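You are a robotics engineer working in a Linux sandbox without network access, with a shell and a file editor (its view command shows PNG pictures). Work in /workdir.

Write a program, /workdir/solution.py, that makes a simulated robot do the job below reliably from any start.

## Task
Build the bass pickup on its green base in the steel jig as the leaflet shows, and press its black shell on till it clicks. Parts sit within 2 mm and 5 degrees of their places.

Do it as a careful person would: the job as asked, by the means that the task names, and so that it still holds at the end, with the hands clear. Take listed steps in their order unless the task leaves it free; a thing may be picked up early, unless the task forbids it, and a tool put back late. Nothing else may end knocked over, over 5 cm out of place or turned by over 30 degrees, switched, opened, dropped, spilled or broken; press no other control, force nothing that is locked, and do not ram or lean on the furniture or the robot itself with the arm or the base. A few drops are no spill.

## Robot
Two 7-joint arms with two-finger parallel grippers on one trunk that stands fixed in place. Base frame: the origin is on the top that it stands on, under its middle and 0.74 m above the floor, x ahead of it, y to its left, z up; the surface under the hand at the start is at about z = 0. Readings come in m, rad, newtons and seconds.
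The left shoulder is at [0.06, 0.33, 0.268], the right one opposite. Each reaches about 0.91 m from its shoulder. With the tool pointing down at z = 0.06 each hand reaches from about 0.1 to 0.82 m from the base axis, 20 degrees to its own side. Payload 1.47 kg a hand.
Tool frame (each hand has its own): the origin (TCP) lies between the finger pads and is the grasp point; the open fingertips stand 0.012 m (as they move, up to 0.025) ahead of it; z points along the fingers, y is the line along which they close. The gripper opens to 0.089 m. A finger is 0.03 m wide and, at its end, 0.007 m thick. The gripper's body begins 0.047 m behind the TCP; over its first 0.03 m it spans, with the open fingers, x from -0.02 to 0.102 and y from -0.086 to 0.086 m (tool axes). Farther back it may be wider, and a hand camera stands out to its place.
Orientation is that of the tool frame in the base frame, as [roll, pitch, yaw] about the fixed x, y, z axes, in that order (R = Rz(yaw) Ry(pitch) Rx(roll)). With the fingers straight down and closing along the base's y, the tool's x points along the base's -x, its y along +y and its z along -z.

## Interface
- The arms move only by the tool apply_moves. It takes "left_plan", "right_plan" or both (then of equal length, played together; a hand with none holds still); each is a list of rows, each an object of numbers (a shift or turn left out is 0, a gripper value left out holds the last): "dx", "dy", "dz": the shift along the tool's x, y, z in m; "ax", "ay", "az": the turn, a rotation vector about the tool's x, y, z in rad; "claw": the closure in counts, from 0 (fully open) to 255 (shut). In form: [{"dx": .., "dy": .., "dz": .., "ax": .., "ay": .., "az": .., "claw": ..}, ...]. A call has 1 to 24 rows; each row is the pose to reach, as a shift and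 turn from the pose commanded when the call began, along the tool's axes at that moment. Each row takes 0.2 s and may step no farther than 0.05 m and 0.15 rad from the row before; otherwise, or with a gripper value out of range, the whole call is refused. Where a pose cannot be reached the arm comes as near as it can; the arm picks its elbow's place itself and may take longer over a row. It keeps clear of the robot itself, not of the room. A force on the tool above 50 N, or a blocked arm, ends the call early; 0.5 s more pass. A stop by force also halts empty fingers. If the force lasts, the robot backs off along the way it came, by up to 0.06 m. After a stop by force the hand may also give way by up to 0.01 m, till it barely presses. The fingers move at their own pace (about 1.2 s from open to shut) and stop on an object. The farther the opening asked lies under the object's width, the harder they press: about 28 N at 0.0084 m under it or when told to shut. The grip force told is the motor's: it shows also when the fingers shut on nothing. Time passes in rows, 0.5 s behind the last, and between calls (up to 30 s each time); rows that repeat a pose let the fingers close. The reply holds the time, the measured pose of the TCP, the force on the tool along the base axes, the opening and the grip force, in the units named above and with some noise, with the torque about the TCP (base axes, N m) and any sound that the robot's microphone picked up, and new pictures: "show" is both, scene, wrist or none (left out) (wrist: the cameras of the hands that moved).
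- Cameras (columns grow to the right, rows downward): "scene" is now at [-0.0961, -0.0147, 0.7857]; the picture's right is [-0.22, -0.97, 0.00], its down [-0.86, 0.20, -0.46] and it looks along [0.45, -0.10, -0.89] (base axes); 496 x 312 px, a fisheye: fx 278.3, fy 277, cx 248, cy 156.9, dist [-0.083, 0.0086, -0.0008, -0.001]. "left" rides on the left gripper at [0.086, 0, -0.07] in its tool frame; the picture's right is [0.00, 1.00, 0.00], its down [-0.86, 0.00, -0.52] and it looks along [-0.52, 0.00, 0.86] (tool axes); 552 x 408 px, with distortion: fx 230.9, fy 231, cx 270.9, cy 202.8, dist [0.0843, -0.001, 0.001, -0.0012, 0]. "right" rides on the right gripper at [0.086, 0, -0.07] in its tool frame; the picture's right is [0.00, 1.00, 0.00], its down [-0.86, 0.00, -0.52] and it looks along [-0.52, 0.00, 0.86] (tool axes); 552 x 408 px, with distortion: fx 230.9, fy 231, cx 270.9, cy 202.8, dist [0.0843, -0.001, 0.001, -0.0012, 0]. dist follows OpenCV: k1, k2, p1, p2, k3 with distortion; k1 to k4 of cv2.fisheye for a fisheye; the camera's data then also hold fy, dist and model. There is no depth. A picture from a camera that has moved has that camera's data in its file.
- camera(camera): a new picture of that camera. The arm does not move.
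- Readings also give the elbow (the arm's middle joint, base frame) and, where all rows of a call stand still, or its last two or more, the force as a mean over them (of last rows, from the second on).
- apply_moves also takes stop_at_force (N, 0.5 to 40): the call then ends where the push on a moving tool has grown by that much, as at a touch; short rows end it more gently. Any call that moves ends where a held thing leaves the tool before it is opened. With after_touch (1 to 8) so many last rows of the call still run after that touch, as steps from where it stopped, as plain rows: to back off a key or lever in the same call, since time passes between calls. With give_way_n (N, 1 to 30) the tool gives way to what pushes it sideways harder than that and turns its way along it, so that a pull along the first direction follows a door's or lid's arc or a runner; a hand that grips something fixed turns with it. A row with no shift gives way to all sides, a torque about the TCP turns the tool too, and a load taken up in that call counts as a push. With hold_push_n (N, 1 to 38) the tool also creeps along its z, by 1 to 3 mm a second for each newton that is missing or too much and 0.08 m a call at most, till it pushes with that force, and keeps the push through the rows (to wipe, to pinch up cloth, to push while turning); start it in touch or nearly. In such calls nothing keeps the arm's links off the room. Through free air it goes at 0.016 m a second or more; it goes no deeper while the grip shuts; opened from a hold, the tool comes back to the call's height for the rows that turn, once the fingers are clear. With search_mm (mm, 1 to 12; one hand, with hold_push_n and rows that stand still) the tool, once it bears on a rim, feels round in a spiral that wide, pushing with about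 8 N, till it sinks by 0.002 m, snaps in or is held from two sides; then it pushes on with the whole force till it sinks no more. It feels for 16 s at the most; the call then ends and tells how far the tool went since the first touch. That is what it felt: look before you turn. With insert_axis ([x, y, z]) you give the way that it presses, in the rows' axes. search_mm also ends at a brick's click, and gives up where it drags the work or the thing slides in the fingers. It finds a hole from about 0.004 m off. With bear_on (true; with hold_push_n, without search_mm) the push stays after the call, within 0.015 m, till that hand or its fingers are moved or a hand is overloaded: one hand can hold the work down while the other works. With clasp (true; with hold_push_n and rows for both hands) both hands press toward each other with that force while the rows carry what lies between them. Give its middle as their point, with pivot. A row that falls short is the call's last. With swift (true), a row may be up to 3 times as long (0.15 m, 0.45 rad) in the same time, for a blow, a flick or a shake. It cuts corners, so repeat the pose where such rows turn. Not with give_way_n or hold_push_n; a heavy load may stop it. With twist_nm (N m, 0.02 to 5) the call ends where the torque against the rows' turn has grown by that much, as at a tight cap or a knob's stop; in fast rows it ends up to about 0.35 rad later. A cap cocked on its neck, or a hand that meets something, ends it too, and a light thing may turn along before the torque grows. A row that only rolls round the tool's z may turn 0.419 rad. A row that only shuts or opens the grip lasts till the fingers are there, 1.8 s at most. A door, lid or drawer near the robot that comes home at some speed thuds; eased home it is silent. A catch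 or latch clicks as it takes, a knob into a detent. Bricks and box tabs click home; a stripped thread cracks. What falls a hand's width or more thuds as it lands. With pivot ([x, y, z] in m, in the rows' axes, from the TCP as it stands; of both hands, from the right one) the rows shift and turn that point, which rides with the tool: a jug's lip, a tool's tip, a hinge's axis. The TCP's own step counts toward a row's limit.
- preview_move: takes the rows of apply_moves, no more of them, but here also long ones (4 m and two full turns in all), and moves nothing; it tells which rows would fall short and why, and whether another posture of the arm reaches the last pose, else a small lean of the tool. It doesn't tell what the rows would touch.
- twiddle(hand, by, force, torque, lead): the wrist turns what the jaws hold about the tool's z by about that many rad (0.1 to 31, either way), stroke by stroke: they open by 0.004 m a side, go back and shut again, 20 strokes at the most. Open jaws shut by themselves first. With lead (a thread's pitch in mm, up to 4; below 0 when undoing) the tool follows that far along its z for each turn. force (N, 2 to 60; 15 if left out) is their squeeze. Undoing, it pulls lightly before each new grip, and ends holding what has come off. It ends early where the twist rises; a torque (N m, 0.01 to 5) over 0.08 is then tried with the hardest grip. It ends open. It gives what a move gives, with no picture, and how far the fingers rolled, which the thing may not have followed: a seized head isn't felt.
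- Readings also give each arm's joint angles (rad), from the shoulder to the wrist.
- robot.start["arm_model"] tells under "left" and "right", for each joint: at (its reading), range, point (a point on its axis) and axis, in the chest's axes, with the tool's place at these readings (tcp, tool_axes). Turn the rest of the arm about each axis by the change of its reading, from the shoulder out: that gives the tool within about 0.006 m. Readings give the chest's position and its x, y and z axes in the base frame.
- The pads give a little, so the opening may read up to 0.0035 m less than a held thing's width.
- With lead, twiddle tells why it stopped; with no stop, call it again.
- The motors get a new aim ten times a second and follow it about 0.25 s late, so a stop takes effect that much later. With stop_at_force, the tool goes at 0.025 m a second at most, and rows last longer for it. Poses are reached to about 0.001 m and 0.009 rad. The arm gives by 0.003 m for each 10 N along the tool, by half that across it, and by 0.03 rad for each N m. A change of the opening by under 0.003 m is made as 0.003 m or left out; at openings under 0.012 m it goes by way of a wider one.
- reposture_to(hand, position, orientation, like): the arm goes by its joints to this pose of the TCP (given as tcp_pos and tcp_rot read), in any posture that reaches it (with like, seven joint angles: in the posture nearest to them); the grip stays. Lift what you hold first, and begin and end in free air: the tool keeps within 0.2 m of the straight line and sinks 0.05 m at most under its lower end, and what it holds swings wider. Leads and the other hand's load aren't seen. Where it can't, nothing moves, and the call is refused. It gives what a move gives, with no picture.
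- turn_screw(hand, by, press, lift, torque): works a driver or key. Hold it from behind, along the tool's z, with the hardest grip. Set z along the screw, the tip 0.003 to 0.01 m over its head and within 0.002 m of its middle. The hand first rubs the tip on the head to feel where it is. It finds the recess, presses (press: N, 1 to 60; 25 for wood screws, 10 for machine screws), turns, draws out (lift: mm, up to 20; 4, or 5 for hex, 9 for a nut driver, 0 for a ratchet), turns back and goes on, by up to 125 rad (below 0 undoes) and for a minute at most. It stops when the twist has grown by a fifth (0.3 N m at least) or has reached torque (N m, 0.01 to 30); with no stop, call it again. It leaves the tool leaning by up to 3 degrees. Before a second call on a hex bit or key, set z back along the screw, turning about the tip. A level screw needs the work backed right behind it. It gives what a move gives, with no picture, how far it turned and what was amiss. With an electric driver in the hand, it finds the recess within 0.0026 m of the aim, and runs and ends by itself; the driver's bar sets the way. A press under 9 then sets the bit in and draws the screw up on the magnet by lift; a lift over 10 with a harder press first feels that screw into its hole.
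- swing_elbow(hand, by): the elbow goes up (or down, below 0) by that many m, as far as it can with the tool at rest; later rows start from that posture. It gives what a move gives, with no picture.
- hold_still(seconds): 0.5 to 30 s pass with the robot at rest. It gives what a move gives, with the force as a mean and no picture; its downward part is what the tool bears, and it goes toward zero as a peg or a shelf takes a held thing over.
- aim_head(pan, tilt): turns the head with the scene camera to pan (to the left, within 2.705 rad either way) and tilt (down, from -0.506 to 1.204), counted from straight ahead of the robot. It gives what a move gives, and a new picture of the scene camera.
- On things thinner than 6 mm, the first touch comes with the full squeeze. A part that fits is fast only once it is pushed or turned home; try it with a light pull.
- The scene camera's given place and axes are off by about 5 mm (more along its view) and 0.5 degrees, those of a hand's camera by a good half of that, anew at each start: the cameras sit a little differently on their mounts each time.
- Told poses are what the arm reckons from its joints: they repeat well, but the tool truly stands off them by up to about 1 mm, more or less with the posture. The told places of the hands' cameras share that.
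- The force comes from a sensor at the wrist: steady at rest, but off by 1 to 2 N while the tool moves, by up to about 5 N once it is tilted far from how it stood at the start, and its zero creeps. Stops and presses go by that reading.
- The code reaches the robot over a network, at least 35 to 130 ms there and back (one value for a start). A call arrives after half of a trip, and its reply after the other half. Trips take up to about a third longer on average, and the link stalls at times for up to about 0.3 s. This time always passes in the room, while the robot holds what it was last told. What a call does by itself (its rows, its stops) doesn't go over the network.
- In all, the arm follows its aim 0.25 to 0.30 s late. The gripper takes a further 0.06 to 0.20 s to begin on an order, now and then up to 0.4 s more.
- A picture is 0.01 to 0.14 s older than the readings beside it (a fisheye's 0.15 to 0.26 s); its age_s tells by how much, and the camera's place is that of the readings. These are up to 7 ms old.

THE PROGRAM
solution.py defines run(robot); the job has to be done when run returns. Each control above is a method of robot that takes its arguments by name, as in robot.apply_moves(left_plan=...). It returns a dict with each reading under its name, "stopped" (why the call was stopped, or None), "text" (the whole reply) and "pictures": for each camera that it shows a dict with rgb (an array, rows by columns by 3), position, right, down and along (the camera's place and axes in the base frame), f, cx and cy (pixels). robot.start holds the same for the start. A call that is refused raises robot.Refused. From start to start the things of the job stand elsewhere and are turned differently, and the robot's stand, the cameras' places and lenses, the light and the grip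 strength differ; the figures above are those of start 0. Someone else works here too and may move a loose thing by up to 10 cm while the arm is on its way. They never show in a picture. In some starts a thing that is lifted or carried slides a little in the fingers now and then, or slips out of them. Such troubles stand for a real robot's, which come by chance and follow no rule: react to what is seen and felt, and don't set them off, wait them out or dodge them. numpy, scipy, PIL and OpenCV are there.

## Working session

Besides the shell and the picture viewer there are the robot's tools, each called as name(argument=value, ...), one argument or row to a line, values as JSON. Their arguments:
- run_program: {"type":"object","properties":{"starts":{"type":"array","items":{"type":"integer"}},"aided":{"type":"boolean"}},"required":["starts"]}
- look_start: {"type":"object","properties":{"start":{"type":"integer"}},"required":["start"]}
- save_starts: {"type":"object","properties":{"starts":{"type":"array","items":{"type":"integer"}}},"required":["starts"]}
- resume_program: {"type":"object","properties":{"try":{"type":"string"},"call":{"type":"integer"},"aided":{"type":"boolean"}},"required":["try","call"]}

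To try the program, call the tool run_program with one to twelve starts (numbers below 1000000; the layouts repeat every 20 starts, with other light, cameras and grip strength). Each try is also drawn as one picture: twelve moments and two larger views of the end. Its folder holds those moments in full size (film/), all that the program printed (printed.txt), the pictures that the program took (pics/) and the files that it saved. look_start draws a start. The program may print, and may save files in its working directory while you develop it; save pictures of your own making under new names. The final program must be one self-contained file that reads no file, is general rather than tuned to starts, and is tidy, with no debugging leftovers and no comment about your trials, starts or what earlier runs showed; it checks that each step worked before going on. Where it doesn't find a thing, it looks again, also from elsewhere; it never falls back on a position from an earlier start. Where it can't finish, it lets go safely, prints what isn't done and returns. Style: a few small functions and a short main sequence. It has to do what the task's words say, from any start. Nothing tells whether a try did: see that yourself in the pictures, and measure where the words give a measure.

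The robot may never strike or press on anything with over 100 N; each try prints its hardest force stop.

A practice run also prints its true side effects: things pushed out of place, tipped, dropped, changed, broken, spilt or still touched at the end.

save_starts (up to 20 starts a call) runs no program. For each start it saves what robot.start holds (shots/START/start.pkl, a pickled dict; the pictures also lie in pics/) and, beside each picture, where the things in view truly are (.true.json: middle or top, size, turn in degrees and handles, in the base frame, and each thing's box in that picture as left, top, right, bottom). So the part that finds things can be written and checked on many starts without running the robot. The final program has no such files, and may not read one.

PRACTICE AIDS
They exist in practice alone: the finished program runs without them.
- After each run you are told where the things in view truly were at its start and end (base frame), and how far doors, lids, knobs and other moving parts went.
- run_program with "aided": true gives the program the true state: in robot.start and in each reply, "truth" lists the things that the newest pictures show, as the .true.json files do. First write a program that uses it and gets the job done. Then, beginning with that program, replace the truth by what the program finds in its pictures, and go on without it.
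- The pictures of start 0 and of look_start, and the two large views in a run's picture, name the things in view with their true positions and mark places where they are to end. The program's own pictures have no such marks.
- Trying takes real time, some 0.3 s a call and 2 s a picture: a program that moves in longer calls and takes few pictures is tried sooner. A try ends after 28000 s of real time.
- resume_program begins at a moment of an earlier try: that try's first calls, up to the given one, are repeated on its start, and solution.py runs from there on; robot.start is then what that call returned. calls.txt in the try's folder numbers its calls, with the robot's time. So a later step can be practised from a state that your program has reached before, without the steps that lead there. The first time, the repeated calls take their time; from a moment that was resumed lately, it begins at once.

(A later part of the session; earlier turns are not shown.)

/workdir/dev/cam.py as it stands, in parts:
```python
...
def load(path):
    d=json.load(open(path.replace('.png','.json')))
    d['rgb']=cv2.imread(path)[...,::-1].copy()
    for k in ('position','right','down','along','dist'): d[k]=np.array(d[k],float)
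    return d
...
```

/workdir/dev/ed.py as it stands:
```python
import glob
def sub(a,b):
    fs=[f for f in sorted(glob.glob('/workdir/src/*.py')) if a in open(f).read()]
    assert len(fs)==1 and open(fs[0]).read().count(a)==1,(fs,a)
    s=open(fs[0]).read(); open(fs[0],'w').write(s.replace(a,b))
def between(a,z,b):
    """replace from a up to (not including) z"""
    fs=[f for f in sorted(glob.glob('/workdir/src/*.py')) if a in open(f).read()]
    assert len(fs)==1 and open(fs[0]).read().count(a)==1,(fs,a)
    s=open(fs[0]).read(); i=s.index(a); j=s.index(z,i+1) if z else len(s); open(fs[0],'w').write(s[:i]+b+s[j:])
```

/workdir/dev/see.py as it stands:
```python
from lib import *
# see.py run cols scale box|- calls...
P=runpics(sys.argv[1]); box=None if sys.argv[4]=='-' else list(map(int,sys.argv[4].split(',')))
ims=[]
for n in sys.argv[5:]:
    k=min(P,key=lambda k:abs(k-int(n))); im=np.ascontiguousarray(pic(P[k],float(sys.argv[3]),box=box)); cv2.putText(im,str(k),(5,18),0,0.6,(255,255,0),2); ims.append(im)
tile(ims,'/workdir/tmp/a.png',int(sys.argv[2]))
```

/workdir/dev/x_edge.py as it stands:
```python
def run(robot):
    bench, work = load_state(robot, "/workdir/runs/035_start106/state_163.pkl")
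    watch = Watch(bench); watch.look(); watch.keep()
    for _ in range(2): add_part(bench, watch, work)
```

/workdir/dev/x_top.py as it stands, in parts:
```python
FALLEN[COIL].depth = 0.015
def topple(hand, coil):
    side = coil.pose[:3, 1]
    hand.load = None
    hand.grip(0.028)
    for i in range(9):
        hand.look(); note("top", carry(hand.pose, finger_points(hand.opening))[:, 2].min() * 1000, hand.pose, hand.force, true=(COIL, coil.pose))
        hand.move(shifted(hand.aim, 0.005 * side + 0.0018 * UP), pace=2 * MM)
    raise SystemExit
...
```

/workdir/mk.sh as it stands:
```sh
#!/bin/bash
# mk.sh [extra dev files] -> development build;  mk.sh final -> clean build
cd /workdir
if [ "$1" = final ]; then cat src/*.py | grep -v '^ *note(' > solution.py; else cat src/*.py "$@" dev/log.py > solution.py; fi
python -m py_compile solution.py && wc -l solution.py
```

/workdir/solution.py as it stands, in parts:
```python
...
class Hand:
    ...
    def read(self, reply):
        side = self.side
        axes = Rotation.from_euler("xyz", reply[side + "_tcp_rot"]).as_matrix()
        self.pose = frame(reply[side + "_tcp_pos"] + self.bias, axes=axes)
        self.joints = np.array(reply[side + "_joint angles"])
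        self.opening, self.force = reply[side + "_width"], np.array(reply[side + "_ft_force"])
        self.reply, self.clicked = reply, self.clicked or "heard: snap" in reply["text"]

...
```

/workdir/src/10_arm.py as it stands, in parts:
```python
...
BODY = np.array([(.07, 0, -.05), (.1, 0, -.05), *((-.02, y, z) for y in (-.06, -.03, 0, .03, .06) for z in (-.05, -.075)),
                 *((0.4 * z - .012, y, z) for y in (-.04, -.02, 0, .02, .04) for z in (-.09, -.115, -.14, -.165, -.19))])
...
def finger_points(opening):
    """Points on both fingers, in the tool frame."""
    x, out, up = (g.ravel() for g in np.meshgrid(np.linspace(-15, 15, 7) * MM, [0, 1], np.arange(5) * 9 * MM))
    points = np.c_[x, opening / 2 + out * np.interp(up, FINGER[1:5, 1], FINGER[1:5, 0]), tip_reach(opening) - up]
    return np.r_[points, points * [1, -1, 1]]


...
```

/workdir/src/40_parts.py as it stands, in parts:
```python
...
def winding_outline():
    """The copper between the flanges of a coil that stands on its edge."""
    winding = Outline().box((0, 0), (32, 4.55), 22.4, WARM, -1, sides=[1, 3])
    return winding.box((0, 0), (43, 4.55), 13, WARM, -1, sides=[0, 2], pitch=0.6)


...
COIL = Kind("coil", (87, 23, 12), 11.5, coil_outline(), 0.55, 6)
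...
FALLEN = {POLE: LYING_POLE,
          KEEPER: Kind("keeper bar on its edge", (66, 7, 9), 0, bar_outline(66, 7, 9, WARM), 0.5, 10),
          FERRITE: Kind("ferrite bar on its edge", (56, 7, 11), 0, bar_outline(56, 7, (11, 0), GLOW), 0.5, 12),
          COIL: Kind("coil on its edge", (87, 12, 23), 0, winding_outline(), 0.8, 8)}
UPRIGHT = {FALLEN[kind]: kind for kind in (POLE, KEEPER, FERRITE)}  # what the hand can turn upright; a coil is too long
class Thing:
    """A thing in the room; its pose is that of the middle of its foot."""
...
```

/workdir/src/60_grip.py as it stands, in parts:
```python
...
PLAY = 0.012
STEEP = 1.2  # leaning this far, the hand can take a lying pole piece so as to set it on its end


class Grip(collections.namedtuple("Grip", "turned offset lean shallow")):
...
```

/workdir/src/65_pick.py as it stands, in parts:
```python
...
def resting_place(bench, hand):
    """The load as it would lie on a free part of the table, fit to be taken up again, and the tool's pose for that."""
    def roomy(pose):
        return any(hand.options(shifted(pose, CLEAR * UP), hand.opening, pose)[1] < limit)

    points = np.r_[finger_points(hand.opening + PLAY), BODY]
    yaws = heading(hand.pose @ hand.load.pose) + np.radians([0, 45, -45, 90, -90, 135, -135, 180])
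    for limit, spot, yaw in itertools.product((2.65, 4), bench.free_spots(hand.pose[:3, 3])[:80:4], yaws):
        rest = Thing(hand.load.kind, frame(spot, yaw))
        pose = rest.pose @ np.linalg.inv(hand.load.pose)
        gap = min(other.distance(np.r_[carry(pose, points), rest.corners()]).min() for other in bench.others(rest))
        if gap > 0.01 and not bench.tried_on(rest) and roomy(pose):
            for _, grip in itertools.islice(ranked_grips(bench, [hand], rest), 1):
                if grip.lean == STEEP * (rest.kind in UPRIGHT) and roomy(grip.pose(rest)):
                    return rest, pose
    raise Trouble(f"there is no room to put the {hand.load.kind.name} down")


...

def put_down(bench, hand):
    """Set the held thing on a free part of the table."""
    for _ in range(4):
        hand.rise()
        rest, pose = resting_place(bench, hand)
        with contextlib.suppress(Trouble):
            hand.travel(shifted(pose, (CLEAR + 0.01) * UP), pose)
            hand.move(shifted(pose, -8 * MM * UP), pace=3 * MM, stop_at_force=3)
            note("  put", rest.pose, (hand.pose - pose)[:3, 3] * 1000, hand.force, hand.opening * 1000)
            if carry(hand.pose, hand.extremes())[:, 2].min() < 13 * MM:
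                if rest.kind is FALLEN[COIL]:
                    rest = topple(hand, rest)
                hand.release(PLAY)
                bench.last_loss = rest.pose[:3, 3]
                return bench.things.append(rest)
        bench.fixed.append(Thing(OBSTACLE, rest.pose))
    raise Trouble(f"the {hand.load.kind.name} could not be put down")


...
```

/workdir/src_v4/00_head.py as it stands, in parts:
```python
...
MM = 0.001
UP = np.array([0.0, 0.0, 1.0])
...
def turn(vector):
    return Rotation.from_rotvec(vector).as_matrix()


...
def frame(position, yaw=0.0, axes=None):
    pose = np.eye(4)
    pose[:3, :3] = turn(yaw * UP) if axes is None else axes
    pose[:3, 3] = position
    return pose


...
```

```bash
cd /workdir; cut -c1-170 runs/038_start106/log.txt | head -40; cd dev; python see.py 038 5 1.6 170,100,370,290 $(grep " top " ../runs/038_start106/log.txt | cut -d' ' -f1)
```

```text
2 round ((coil <190.5 -89.0 0.0|0.0 0.0 51.0> 0.95) (pole <213.0 -153.5 0.0|0.0 0.0 0.0> 0.78) (pole <166.5 -182.0 0.0|0.0 0.0 0.0> 0.76) (pole <297.0 -134.0 0.0|0.0 0.0 
4 pick coil on its edge right <190.0 -88.0 0.0|0.0 0.0 51.0> 0.93 0.00 0 0.00 0
9   fit <190.3 -88.5 -0.4|-0.0 0.0 51.3> 0.60 1 TRUE [-38.5 -59.9 0.4] yaw -51 tilt 0
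12   down [-0.2 0.1 -0.4] [0.0 0.1 -0.1] False
16   put <160.0 -83.6 0.0|0.0 0.0 51.5> [0.0 -0.3 -0.5] [-0.5 0.1 0.8] 11.80
18 top 7.11 <160.4 -82.5 32.3|-179.8 -0.1 51.5> [0.0 0.0 0.0] TRUE [-0.3 -0.3 0.0] yaw -1 tilt 90
20 top 9.32 <156.8 -80.0 34.5|-179.8 -0.2 51.5> [0.0 -0.3 -0.3] TRUE [-0.3 -0.3 0.0] yaw -1 tilt 90
22 top 10.38 <152.0 -76.7 35.6|-179.8 -0.1 51.5> [0.2 0.0 -0.3] TRUE [0.0 2.6 0.0] yaw 0 tilt 90
24 top 12.29 <148.5 -73.7 37.5|-179.8 -0.1 51.5> [0.1 0.0 -0.3] TRUE [0.5 6.8 0.0] yaw 0 tilt 90
26 top 14.36 <144.3 -70.3 39.6|-179.8 -0.2 51.5> [0.1 0.0 -0.1] TRUE [0.3 11.8 0.0] yaw 0 tilt 90
28 top 15.54 <140.6 -66.9 40.7|-179.8 -0.2 51.5> [0.4 -0.1 -0.1] TRUE [1.0 17.4 0.0] yaw 0 tilt 90
30 top 17.86 <136.8 -64.5 43.1|-179.8 -0.2 51.5> [0.2 0.2 -0.2] TRUE [0.7 21.0 0.0] yaw 0 tilt 90
32 top 20.00 <132.6 -61.0 45.2|-179.8 -0.1 51.5> [0.3 0.0 -0.2] TRUE [0.7 27.4 0.0] yaw 0 tilt 90
34 top 21.27 <128.9 -57.9 46.5|-179.8 -0.2 51.5> [0.1 0.0 0.8] TRUE [1.2 31.6 0.0] yaw 0 tilt 90Traceback (most recent call last):
  File "/workdir/dev/see.py", line 3, in <module>
    P=runpics(sys.argv[1]); box=None if sys.argv[4]=='-' else list(map(int,sys.argv[4].split(',')))
  File "/workdir/dev/lib.py", line 41, in runpics
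    assert len(F)==len(P),(len(F),len(P))
           ^^^^^^^^^^^^^^
AssertionError: (14, 13)
```

View /workdir/tmp/a.png

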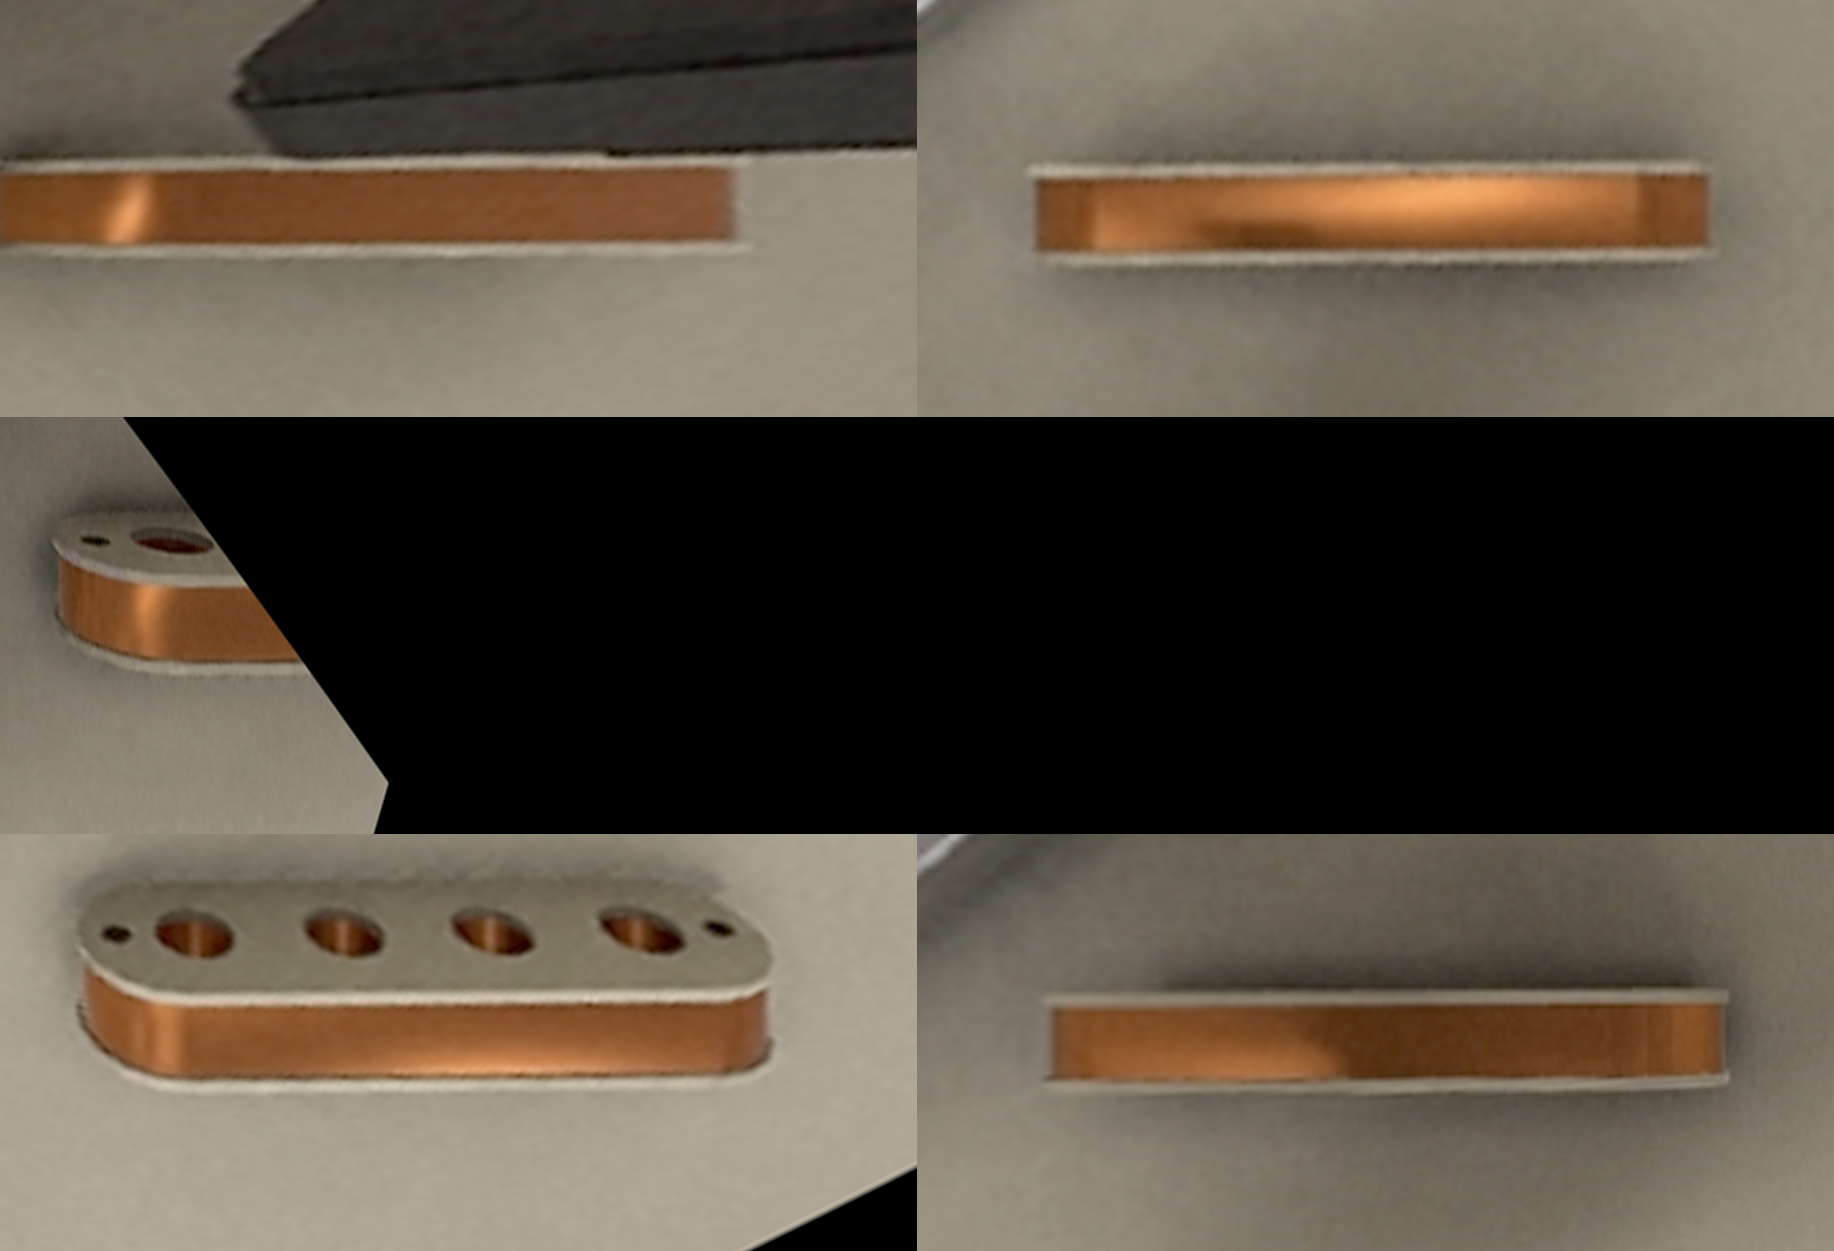

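```bash
cd /workdir/dev; cat > e7.py <<'EOF'
from ed import *
between('''def topple(hand, coil):''','''def put_down(''','')
sub('''                if rest.kind is FALLEN[COIL]:
                    rest = topple(hand, rest)
''','')
sub('''winding_outline(), 0.8, 8)''','''winding_outline(), 0.8, 7)''')
sub('''so as to set it on its end
''','''so as to set it on its end
TIPPED = frame(4 * MM * UP, axes=turn([0.8, 0, 0]))  # let go like this, a coil that stood on its edge falls flat
''')
sub('''    points = np.r_[finger_points(hand.opening + PLAY), BODY]
''','''    points = np.r_[finger_points(hand.opening + PLAY), BODY]
    stance = TIPPED if hand.load.kind is FALLEN[COIL] else np.eye(4)
''')
sub('''rest = Thing(hand.load.kind, frame(spot, yaw))''','''rest = Thing(hand.load.kind, frame(spot, yaw) @ stance)''')
EOF
python e7.py; cd ..; ./mk.sh dev/x_edge.py
```

```text
1584 solution.py
```

resume_program(
  try="034_start106",
  call=186,
  aided=true,
)

```text
start 106: the program ran to its end; ended at 469 s after 96 calls; force stops 0; side effects: none; picture: runs/039_start106/film.png
truly, at the start (base frame, m): ferrite bar middle [0.309, 0.161, 0.018], turned -78.0 degrees; keeper bar middle [0.363, 0.173, 0.018], turned -78.0 degrees; keeper bar middle [0.417, 0.184, 0.018], turned -78.0 degrees; pickup coil middle [0.279, -0.215, 0.006], turned 77.0 degrees; pickup coil middle [0.189, -0.084, 0.006], turned -122.0 degrees; pole piece middle [0.305, -0.316, 0.008], turned -75.0 degrees; pole piece middle [0.357, -0.117, 0.008], turned -50.0 degrees; pole piece middle [0.364, -0.027, 0.008], turned 24.0 degrees; pole piece middle [0.467, -0.331, 0.008], turned -110.0 degrees; pickup shell middle [0.421, -0.006, 0.011], turned 103.0 degrees; leaflet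 middle [0.599, -0.053, 0.133], turned -96.0 degrees; pickup base middle [0.291, -0.01, 0.023], turned -90.0 degrees; ribbed board middle [0.363, 0.173, 0.007], turned -78.0 degrees; pole stand middle [0.416, -0.21, 0.006], turned -90.0 degrees
truly, at the end (base frame, m): keeper bar middle [0.304, -0.009, 0.018], turned 90.0 degrees; keeper bar middle [0.28, -0.009, 0.018], turned 90.0 degrees; pickup coil middle [0.303, -0.01, 0.028], turned -90.0 degrees; pickup coil middle [0.279, -0.009, 0.028], turned 90.0 degrees; pole piece middle [0.233, 0.103, 0.008], turned 109.0 degrees; pole piece middle [0.213, -0.156, 0.008], turned 0.0 degrees; pole piece middle [0.305, -0.316, 0.008], turned -75.0 degrees; pole piece middle [0.357, -0.117, 0.008], turned -50.0 degrees; pole piece middle [0.364, -0.027, 0.008], turned 24.0 degrees; pole piece middle [0.165, -0.184, 0.008], turned 78.0 degrees; pickup shell middle [0.421, -0.006, 0.011], turned 103.0 degrees; pickup base middle [0.291, -0.01, 0.023], turned -90.0 degrees; ribbed board middle [0.363, 0.173, 0.007], turned -78.0 degrees; pole stand middle [0.416, -0.21, 0.006], turned -90.0 degrees; leaflet middle [0.599, -0.053, 0.133], turned -96.0 degrees; chrome plate middle [0.366, 0.61, 0.035], turned -90.0 degrees
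the coil is no longer at [ 0.19  -0.083  0.   ]
the coil on its edge is no longer at [ 0.16  -0.084  0.004]
calls 96 pics 26 cpu 14
```

```bash
cd /workdir; cut -c1-170 runs/039_start106/log.txt | head -40
```

```text
6 STEP 3 coil
8 !! the coil is no longer at [ 0.19  -0.083  0.   ]
10 round ((coil <191.5 -88.6 0.0|0.0 0.0 51.0> 0.95) (pole <166.0 -181.6 0.0|0.0 0.0 0.0> 0.79) (pole <214.0 -153.1 0.0|0.0 0.0 0.0> 0.77) (pole <296.5 -133.6 0.0|0.0 0.0
12 pick coil on its edge right <189.5 -89.1 0.0|0.0 0.0 51.0> 0.93 0.00 0 0.00 0
17   fit <190.6 -88.0 1.5|0.0 0.0 51.8> 0.68 1 TRUE [-39.6 -59.6 -1.5] yaw -52 tilt 0
20   down [0.0 -0.1 -0.4] [0.2 -0.2 -0.2] False
26   put <160.0 -83.6 4.0|45.8 0.0 51.7> [0.1 0.8 3.7] [0.4 -0.3 0.8] 11.80
33 !! the coil on its edge is no longer at [ 0.16  -0.084  0.004]
35 round ((coil <162.0 -84.6 0.0|0.0 0.0 51.0> 0.88) (pole <213.0 -153.6 0.0|0.0 0.0 0.0> 0.77))
37 pick coil right <161.5 -85.1 0.0|0.0 0.0 51.0> 0.90 180.00 0 0.00 0
42   fit <162.3 -84.8 0.3|0.0 -0.0 52.7> 0.97 1 TRUE [-1.1 -0.5 -0.3] yaw 0 tilt 0
45   down [-0.5 -0.0 -0.2] [0.2 0.1 0.2] False
49   load <0.3 0.0 0.4|0.0 -0.2 0.2> 0.99 TRUE [-0.6 0.2 0.0] yaw 1 tilt 0
49   base <0.1 0.6 -0.1|-0.0 0.0 -0.2> 0.83 TRUE [1.2 -0.5 11.8] yaw -0 tilt 0
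51   miss [-0.4 0.3 0.0] TRUE [-1.2 -0.4 14.3] yaw -0 tilt 0
52   in 22.11 21.50 [0.0 0.1 0.3] True
61   shows 3 0.98 TRUE [-0.2 -0.4 0.3] yaw -0 tilt 0
64   touch 0.38 4 False
65   base <-0.2 0.7 -0.0|-0.0 0.0 -0.1> 0.60 TRUE [1.6 -0.6 11.7] yaw -0 tilt 0
65 STEP 4 coil
68 pick coil right <279.0 -214.1 0.0|0.0 0.0 78.0> 0.89 180.00 0 0.00 0
73   fit <279.6 -214.1 0.5|0.0 -0.0 77.0> 0.99 1 TRUE [-1.0 0.4 -0.5] yaw -0 tilt 0
76   down [-0.2 0.0 0.7] [0.0 0.4 -0.2] False
80   load <0.3 0.0 0.3|-0.0 -0.1 0.1> 1.00 TRUE [-1.3 -0.4 -0.5] yaw 0 tilt 0
80   base <0.1 0.8 -0.0|-0.0 0.0 -0.4> 0.73 TRUE [1.3 -0.8 11.7] yaw 0 tilt 0
82   miss [0.1 -0.3 0.0] TRUE [-1.2 -0.1 14.3] yaw 0 tilt 0
83   in 28.20 27.78 [0.1 0.3 0.1] True
92   shows 4 0.98 TRUE [-1.2 0.8 0.3] yaw 0 tilt 0
95   touch 0.28 4 False
96   base <-0.3 0.1 0.2|-0.0 0.0 -0.3> 0.62 TRUE [1.7 -0.1 11.5] yaw 0 tilt 0
```

```bash
cd /workdir && ./mk.sh final && wc solution.py && grep -n "note(" solution.py; awk 'length>140{print FILENAME": "FNR": "length}' solution.py; python -c "import ast;ast.parse(open('solution.py').read())"; ls
```

```text
1487 solution.py
 1487  9605 76008 solution.py
solution.py: 638: 145
__pycache__
dev
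mk.sh
pics
runs
shots
solution.py
src
src_v2
src_v3
src_v4
start0
tmp
```

```bash
cd /workdir && sed -n 1,420p solution.py
```

```text
"""Build the bass pickup in its jig: keeper bars, ferrite bar, coils, pole pieces, shell."""
import collections
import contextlib
import copy
import functools
import heapq
import itertools

import cv2
import numpy as np
from scipy.spatial.transform import Rotation

MM = 0.001
UP = np.array([0.0, 0.0, 1.0])


class Trouble(Exception):
    """A step did not work out."""


class Slip(Exception):
    """The fingers have lost what they held."""


class DeadEnd(Exception):
    """The job cannot be finished."""


def turn(vector):
    return Rotation.from_rotvec(vector).as_matrix()


def unit(vectors):
    return vectors / (np.linalg.norm(vectors, axis=-1, keepdims=True) + 1e-12)


def wrapped(angle):
    return (angle + np.pi) % (2 * np.pi) - np.pi


def frame(position, yaw=0.0, axes=None):
    pose = np.eye(4)
    pose[:3, :3] = turn(yaw * UP) if axes is None else axes
    pose[:3, 3] = position
    return pose


def downward(position, yaw, lean=0.0):
    """Tool pose with the fingers down and the camera's side toward yaw."""
    return frame(position, axes=turn(yaw * UP) @ turn([np.pi, 0, 0]) @ turn([0, lean, 0]))


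def shifted(pose, shift):
    return frame(pose[:3, 3] + shift, axes=pose[:3, :3])


def carry(pose, points):
    return np.asarray(points) @ pose[:3, :3].T + pose[:3, 3]


def heading(pose):
    return np.arctan2(pose[1, 0], pose[0, 0])


def tilt(pose):
    return np.arccos(min(pose[2, 2], 1))


def step_between(a, b):
    """Shift and turn from pose a to pose b, in a's axes."""
    step = np.linalg.inv(a) @ b
    return np.r_[step[:3, 3], Rotation.from_matrix(step[:3, :3]).as_rotvec()]


def stepped(pose, step):
    return pose @ frame(step[:3], axes=turn(step[3:]))


# ---------------------------------------------------------------- arms

# Balls round the upright right arm: the joint that carries each, its place from the shoulder, its radius.
ARM_BALLS = np.array([
    [0, 0, 0, -.21, .055], [0, 0, 0, -.14, .05], [0, 0, 0, -.07, .05], [1, 0, 0, 0, .055],
    [2, 0, .078, 0, .052], [2, 0, .07, .09, .05], [2, 0, .005, .11, .052], [2, 0, 0, .18, .048],
    [3, .02, 0, .24, .05], [3, .052, -.01, .293, .055], [4, .052, -.068, .293, .05],
    [4, .015, -.066, .335, .048], [4, -.025, -.058, .385, .05], [4, -.025, 0, .40, .05],
    [5, -.025, 0, .48, .045], [5, -.025, -.02, .55, .045], [5, -.025, -.05, .63, .04],
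    [6, -.025, 0, .635, .042], [6, -.095, 0, .635, .042], [6, -.101, 0, .70, .042]])
# Balls round the shut hand, in the tool frame; the first column spreads them with the opening.
HAND_BALLS = np.array([
    [0, 0, 0, -.135, .042], [0, 0, .018, -.085, .032], [0, 0, -.018, -.085, .032],
    [0, .086, 0, -.077, .024], [0, .06, 0, -.115, .018],
    [.4, 0, .028, -.042, .022], [-.4, 0, -.028, -.042, .022],
    [.5, 0, .01, -.012, .015], [-.5, 0, -.01, -.012, .015]])
# Points under the camera and along the back of the hand and the wrist, in the tool frame.
BODY = np.array([(.07, 0, -.05), (.1, 0, -.05), *((-.02, y, z) for y in (-.06, -.03, 0, .03, .06) for z in (-.05, -.075)),
                 *((0.4 * z - .012, y, z) for y in (-.04, -.02, 0, .02, .04) for z in (-.09, -.115, -.14, -.165, -.19))])
FINGER = np.array([[0, 0], [7.5, 0], [11, 25], [15, 45], [17, 62], [0, 62]]) * MM  # its section: out from the pad, up from the tip
FULL_OPENING = 0.089


def tip_reach(opening):
    """How far the fingertips stand ahead of the TCP at this opening."""
    return -0.0297 + np.sqrt(0.055 ** 2 - (opening / 2 - 0.009) ** 2)


def finger_points(opening):
    """Points on both fingers, in the tool frame."""
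    x, out, up = (g.ravel() for g in np.meshgrid(np.linspace(-15, 15, 7) * MM, [0, 1], np.arange(5) * 9 * MM))
    points = np.c_[x, opening / 2 + out * np.interp(up, FINGER[1:5, 1], FINGER[1:5, 0]), tip_reach(opening) - up]
    return np.r_[points, points * [1, -1, 1]]


class Chain:
    """Kinematics of one arm, for many postures at once."""

    def __init__(self, start, side):
        model, chest = start["arm_model"][side], np.array(start["chest position"])
        self.limits = np.array(model["range"])
        self.points, self.axes = np.array(model["point"]) + chest, np.array(model["axis"])
        upright = self.links(-np.array([model["at"]]))[0]
        self.tool = upright[7] @ frame(model["tcp"] + chest, axes=np.array(model["tool_axes"]).T)
        self.points = np.array([carry(t, p) for t, p in zip(upright, self.points)])
        self.axes = np.array([t[:3, :3] @ a for t, a in zip(upright, self.axes)])
        self.shoulder = self.points[0]
        self.arm_balls = ARM_BALLS[:, 1:4] * [1, 1 if side == "right" else -1, 1] + self.shoulder

    def links(self, q):
        links = [np.tile(np.eye(4), (len(q), 1, 1))]
        for point, axis, angles in zip(self.points, self.axes, q.T):
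            joint = links[0].copy()
            joint[:, :3, :3] = turn(angles[:, None] * axis)
            joint[:, :3, 3] = point - joint[:, :3, :3] @ point
            links.append(links[-1] @ joint)
        return np.stack(links, 1)

    def tools(self, q):
        return self.links(q)[:, 7] @ self.tool

    def rates(self, links):
        """How the tool shifts and turns with each joint."""
        axes = np.einsum("njab,jb->nja", links[:, :7, :3, :3], self.axes)
        points = np.einsum("njab,jb->nja", links[:, :7, :3, :3], self.points) + links[:, :7, :3, 3]
        tool = links[:, 7] @ self.tool
        return np.concatenate([np.cross(axes, tool[:, None, :3, 3] - points), axes * 0.3], 2)

    def agility(self, q):
        """How far the tool goes for a turn of the joints, in the way in which it goes least."""
        return np.linalg.svd(self.rates(self.links(q)), compute_uv=False)[:, -1]

    def solve(self, q, goals, rounds=25):
        """The postures next to q that reach the goals, and whether they do."""
        for _ in range(rounds):
            links = self.links(q)
            tool, rates = links[:, 7] @ self.tool, self.rates(links)
            twist = Rotation.from_matrix(goals[..., :3, :3] @ tool[:, :3, :3].mT).as_rotvec()
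            miss = np.c_[goals[..., :3, 3] - tool[:, :3, 3], twist * 0.3]
            change = (rates @ np.linalg.solve(rates.mT @ rates + 1e-5 * np.eye(6), miss[..., None]))[..., 0]
            q = q + change / np.maximum(1, 2.5 * np.abs(change).max(1, keepdims=True))
        return q, np.abs(miss).max(1) < 0.5 * MM

    def postures(self, goal):
        """Postures with the elbow up that reach the goal, swung to either side."""
        sense, way = self.axes[0, 2], goal[:3, 3] - self.shoulder
        swing, lean = (g.ravel() for g in np.meshgrid(np.linspace(-2.4, 2.4, 13), [-0.6, -0.2, 0.2, 0.6]))
        bearing = np.arctan2(way[1], way[0])
        seeds = np.tile([0, 0, 0, 2.2, 0, 0.8, 0.0], (len(swing), 1))
        seeds[:, 0], seeds[:, 1], seeds[:, 2] = sense * (bearing - swing), lean, sense * swing
        seeds[:, 6] = sense * wrapped(bearing - heading(goal))
        q, reached = self.solve(seeds, goal)
        middle = self.limits.mean(1)
        q = middle + wrapped(q - middle)
        return q[reached & (self.slack(q) > 0.06)]

    def slack(self, q):
        return np.minimum(q - self.limits[:, 0], self.limits[:, 1] - q).min(-1)

    def balls(self, q, opening, load=None):
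        """Centres and radii of balls that cover the arm, the hand and its load."""
        links = self.links(q)
        owners = links[:, ARM_BALLS[:, 0].astype(int)]
        arm = np.einsum("nsab,sb->nsa", owners[..., :3, :3], self.arm_balls) + owners[..., :3, 3]
        tool = links[:, 7] @ self.tool
        hand = HAND_BALLS[:, 1:] + np.outer(HAND_BALLS[:, 0], [0, opening, 0, 0])
        hand = np.r_[hand, load.balls()] if load else hand
        centres = np.concatenate([arm, hand[:, :3] @ tool[:, :3, :3].mT + tool[:, None, :3, 3]], 1)
        return centres, np.r_[ARM_BALLS[:, 4], hand[:, 3]]


class Room:
    """What the arms must keep off: the head's post, the walls ahead and to the right, and the leaflets."""

    POST = np.array([[0, 0, .02, .055], [.055, .012, .097, .02], [.055, -.012, .097, .02], [.025, 0, .097, .032],
                     *([-.012, 0, z, .028] for z in np.arange(.06, .7, .03))])

    def __init__(self):
        self.corner, self.leaflets = (0.6, -0.52), []

    def distance(self, points):
        """How far points are from all this; the leaflets slide at a touch, so they get a margin that grows with height."""
        gaps = [self.corner[0] - points[..., 0], points[..., 1] - self.corner[1], ball_gap(points, self.POST[:, :3], self.POST[:, 3])]
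        for foot in self.leaflets:
            depth, side, height = np.moveaxis(carry(np.linalg.inv(foot), points), -1, 0)
            beyond = np.stack([0.454 * height - 0.891 * depth, np.abs(side) - 0.21, height - 0.265], -1)
            gaps.append(box_gap(beyond) - np.clip(0.15 * height, 0, 0.016))
        return np.min(gaps, 0)


def box_gap(beyond):
    """Distance from a box, below zero inside it, given how far points lie beyond each pair of its faces."""
    return np.linalg.norm(np.maximum(beyond, 0), axis=-1) + np.minimum(beyond.max(-1), 0)


def ball_gap(points, centres, radii):
    return (np.linalg.norm(points[..., None, :] - centres, axis=-1) - radii).min(-1)


CLEAR = 0.05  # what is carried at this height passes over everything on the table
FOOT_MARGIN = 0.025  # the robot keeps its hand about this far off the arm's own foot
DETOURS = np.array([[-.08, 0, 0], [.08, 0, 0], [0, 0, .08], [.16, 0, .04], [-.12, 0, .1]])


class Hand:
    """One arm with its gripper and camera."""

    def __init__(self, robot, side):
        self.robot, self.side, self.chain = robot, side, Chain(robot.start, side)
        self.room = self.other = self.jig = self.load = None
        self.sense, self.clicked = 1 if side == "right" else -1, False
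        self.mount, self.bias, self.trail = np.zeros(6), np.zeros(3), collections.deque(maxlen=8)
        self.read(robot.start)
        self.aim = self.pose

    def read(self, reply):
        side = self.side
        axes = Rotation.from_euler("xyz", reply[side + "_tcp_rot"]).as_matrix()
        self.pose = frame(reply[side + "_tcp_pos"] + self.bias, axes=axes)
        self.joints = np.array(reply[side + "_joint angles"])
        self.opening, self.force = reply[side + "_width"], np.array(reply[side + "_ft_force"])
        self.reply, self.clicked = reply, self.clicked or "heard: snap" in reply["text"]

    def look(self):
        """A picture from this hand. Its camera's told pose is finer than the tool's, so it is kept."""
        view = View(self.robot.camera(camera=self.side)["pictures"][self.side], self.mount, self.opening)
        pose = view.told @ np.linalg.inv(CAMERA)
        drift = 0.3 * (pose[:3, 3] - self.pose[:3, 3])
        self.pose, self.bias, self.aim = pose, self.bias + drift, shifted(self.aim, drift)
        return view

    def clearance(self, q, opening):
        """The least gap between this arm and anything tall, for each posture."""
        centres, radii = self.chain.balls(q, opening, self.load)
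        others, other_radii = self.other.chain.balls(self.other.joints[None], self.other.opening)
        gaps = np.minimum(self.room.distance(centres), ball_gap(centres, others[0], other_radii) - 0.01)
        wrist = len(ARM_BALLS) - 4
        own = radii[:7] + FOOT_MARGIN * (np.arange(7) < 3)
        gaps[:, wrist:] = np.minimum(gaps[:, wrist:], ball_gap(centres[:, wrist:], centres[:, None, :7], own))
        gaps[:, wrist:wrist + 4] = np.minimum(gaps[:, wrist:wrist + 4], centres[:, wrist:wrist + 4, 2] - 0.025)
        return (gaps - radii)[:, 4:].min(1)

    def options(self, goal, opening, below=None):
        """Postures for the goal, the best first, with their costs; below is a pose to go on to."""
        q = self.chain.postures(goal)
        if not len(q):
            return q, np.zeros(0), np.zeros(0)
        gap, slack, agility = self.clearance(q, opening), self.chain.slack(q), 1
        if below is not None:
            lower, reached = self.chain.solve(q, below, 6)
            gap = np.where(reached, np.minimum(gap, self.clearance(lower, opening)), -1)
            slack, agility = np.minimum(slack, self.chain.slack(lower)), self.chain.agility(lower)
        cost = (100 * np.maximum(0.04 - gap, 0) + 8 * np.maximum(0.25 - slack, 0) + 25 * np.maximum(0.06 - agility, 0)
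                + np.abs(q[:, 4]) + 0.1 * np.abs(q[:, 2]) + 0.15 * np.abs(q - self.joints)[:, :3].max(1))
        order = [i for i in np.argsort(cost) if slack[i] > 0.04 and gap[i] > -0.005]
        return q[order], cost[order], gap[order]

    def route(self, goal, posture, via):
        """Postures along straight lines through via to the goal."""
        corners = np.array([self.pose[:3, 3], *via, goal[:3, 3]])
        along = np.r_[0, np.cumsum(np.linalg.norm(np.diff(corners, axis=0), axis=1) + 1e-6)]
        share = np.linspace(0, 1, 25)
        q = self.joints + np.outer(share, posture - self.joints)
        poses = self.chain.tools(q)
        poses[:, :3, 3] = np.transpose([np.interp(share * along[-1], along, c) for c in corners.T])
        q, reached = self.chain.solve(q, poses, 6)
        return q if reached.all() and self.chain.slack(q).min() > 0.02 else None

    def legs(self, route):
        """The fewest stops on a route between which the joints can go straight, and the gap kept."""
        points, tools, gap = self.extremes(), self.chain.tools(route), self.clearance(route, self.opening).min()
        floor = min(carry(tool, points)[:, 2].min() for tool in tools[[0, -1]]) - 0.005
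        for count in (1, 2, 3, 4, 6, 12):
            stops = np.arange(0, len(route), (len(route) - 1) // count)
            q = np.transpose([np.interp(np.arange(len(route)), stops, joint) for joint in route[stops].T])
            swept, kept = self.chain.tools(q), self.clearance(q, self.opening).min()
            high = (swept[:, 2, :3] @ points.T + swept[:, 2, 3:]).min() > floor
            if high and np.abs(swept - tools)[:, :3, 3].max() < 0.08 and kept > gap - 0.01:
                break
        return route[stops[1:]], kept if high else -1

    def ways(self, goal, below):
        """Stops on ways to the goal: first those that keep well clear of the room, then the tight ones."""
        postures, _, gaps = self.options(goal, self.opening, below)
        here = self.clearance(self.joints[None], self.opening)[0]
        middle, tight = (self.pose[:3, 3] + goal[:3, 3]) / 2, []
        for via in [[], *([middle + way] for way in DETOURS)]:
            for posture, end in list(zip(postures, gaps))[:16:2]:
                route = self.route(goal, posture, via)
                if route is not None:
                    stops, gap = self.legs(route)
                    if gap > min(0.02, here - 0.003, end - 0.003):
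                        yield stops
                    elif gap > min(0.003, here - 0.003):
                        tight.append((gap, stops))
        yield from (stops for _, stops in sorted(tight, key=lambda way: -way[0]))
        share, chance = np.linspace(0, 1, 25)[:, None], np.random.default_rng(0)
        for size, posture in itertools.product(np.linspace(0, 0.8, 40), postures[:16:4]):
            route = self.joints + share * (posture - self.joints) + np.sin(np.pi * share) * chance.normal(0, size, 7)
            stops, gap = self.legs(route)
            if gap > min(0.015, here - 0.003, gaps[0] - 0.003) and self.chain.slack(stops).min() > 0.02:
                yield stops

    def travel(self, goal, below=None):
        """Go through free air to the goal, in a posture from which the pose below is in reach too.
        Where there is no way on, an empty hand first goes back the way it came."""
        refusals = 0
        while refusals < 8 and len(self.options(goal, self.opening, below)[0]):
            stops = next(itertools.islice(self.ways(goal, below), refusals, None), None)
            try:
                if stops is not None:
                    return self.follow(stops, goal)
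                if self.load or refusals or not self.trail:
                    break
                self.reposture(*self.trail.pop())
            except self.robot.Refused:
                refusals += 1
        raise Trouble(f"the {self.side} hand has no free way to {goal[:3, 3].round(3)}")

    def follow(self, stops, goal):
        for posture, pose in zip(stops, [*self.chain.tools(stops)[:-1], goal]):
            back = self.joints, self.pose
            if self.reposture(posture, pose):
                self.reposture(*back)
                raise Trouble(f"the {self.side} arm met something on its way")
            self.trail.append(back)

    def reposture(self, posture, pose):
        self.read(self.robot.reposture_to(
            hand=self.side, position=(pose[:3, 3] - self.bias).tolist(), like=posture.tolist(),
            orientation=Rotation.from_matrix(pose[:3, :3]).as_euler("xyz").tolist()))
        return self.arrive(pose)

    def arrive(self, goal):
        """Take note of where a move ended and that the load is still there; tells if it ended early."""
        stopped = self.reply["stopped"] or ""
        self.aim = self.pose if stopped else goal
        if self.load and (self.opening < 5 * MM or "left the tool" in stopped):
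            lost, self.load = self.load, None
            raise Slip(f"the {lost.kind.name} is not in the fingers")
        return bool(stopped)

    def peer(self, spot, height, yaws=np.arange(12) * np.pi / 6, lean=0.0):
        """A picture of a spot on the table, from as nearly over it as the camera can get."""
        plans = []
        for slant in (0.3, 0.55, 0.8):
            for yaw in yaws:
                tool = downward([0, 0, 0], yaw, lean)
                eye = carry(frame([*spot[:2], height], yaw), [(slant - 0.6 * lean) * height, 0, 0])
                goal = shifted(tool, eye - carry(tool, CAMERA[:3, 3]))
                costs = self.options(goal, FULL_OPENING)[1]
                if len(costs):
                    plans.append((costs[0] + 3 * slant + 0.1 * abs(wrapped(yaw - heading(self.pose))), goal))
            if plans and min(cost for cost, _ in plans) < 3 * slant + 1:
                break
        for _, goal in sorted(plans, key=lambda plan: plan[0])[:4]:
            with contextlib.suppress(Trouble):
                self.travel(goal)
                self.grip(FULL_OPENING)
                return [self.look()]
        return []

    def rows(self, goal, pace=0.02, rest=0):
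        step = step_between(self.aim, goal)
        count = int(min(24 - rest, 1 + max(np.linalg.norm(step[:3]) / pace, np.linalg.norm(step[3:]) / 0.12)))
        shares = [*np.linspace(0, 1, count + 1)[1:], *[1] * rest]
        return [dict(zip(("dx", "dy", "dz", "ax", "ay", "az"), (step * share).tolist())) for share in shares]

    def reaches(self, goal):
        return "would fall short" not in self.robot.preview_move(**{self.side + "_plan": self.rows(goal)})["text"]

    def move(self, goal, pace=0.02, opening=None, rest=0, **manner):
        """Go straight to a near pose, pace metres a row; tells if the move was stopped."""
        rows = self.rows(goal, pace, rest)
        if opening is not None:
            rows = [dict(row, claw=255 * (1 - opening / FULL_OPENING)) for row in rows]
        self.read(self.robot.apply_moves(**{self.side + "_plan": rows}, **manner))
        return self.arrive(goal)

    def grip(self, opening):
        if abs(opening - self.opening) > 2 * MM:
            self.move(self.aim, opening=opening)

    def rise(self, height=CLEAR):
        """Go straight up till the fingertips and the load are at least this high."""
        climb = height - carry(self.pose, self.extremes())[:, 2].min()
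        if climb > MM:
            self.move(shifted(self.aim, climb * UP), pace=0.01)

    def extremes(self):
        return np.r_[finger_points(self.opening), BODY, self.load.corners() if self.load else BODY]

    def release(self, play):
        self.load = None
        self.grip(min(self.opening + play, FULL_OPENING))
        self.rise()

    def touch(self, spot, yaw, opening=0.0, force=4):
        """Lower the fingertips on a spot till they push with this force; gives how far above it they do."""
        pose = downward(spot + tip_reach(opening) * UP, yaw)
        self.travel(shifted(pose, (CLEAR - spot[2]) * UP), pose)
        self.move(self.aim, opening=opening, rest=1 + int(abs(opening - self.opening) / 0.015))
```

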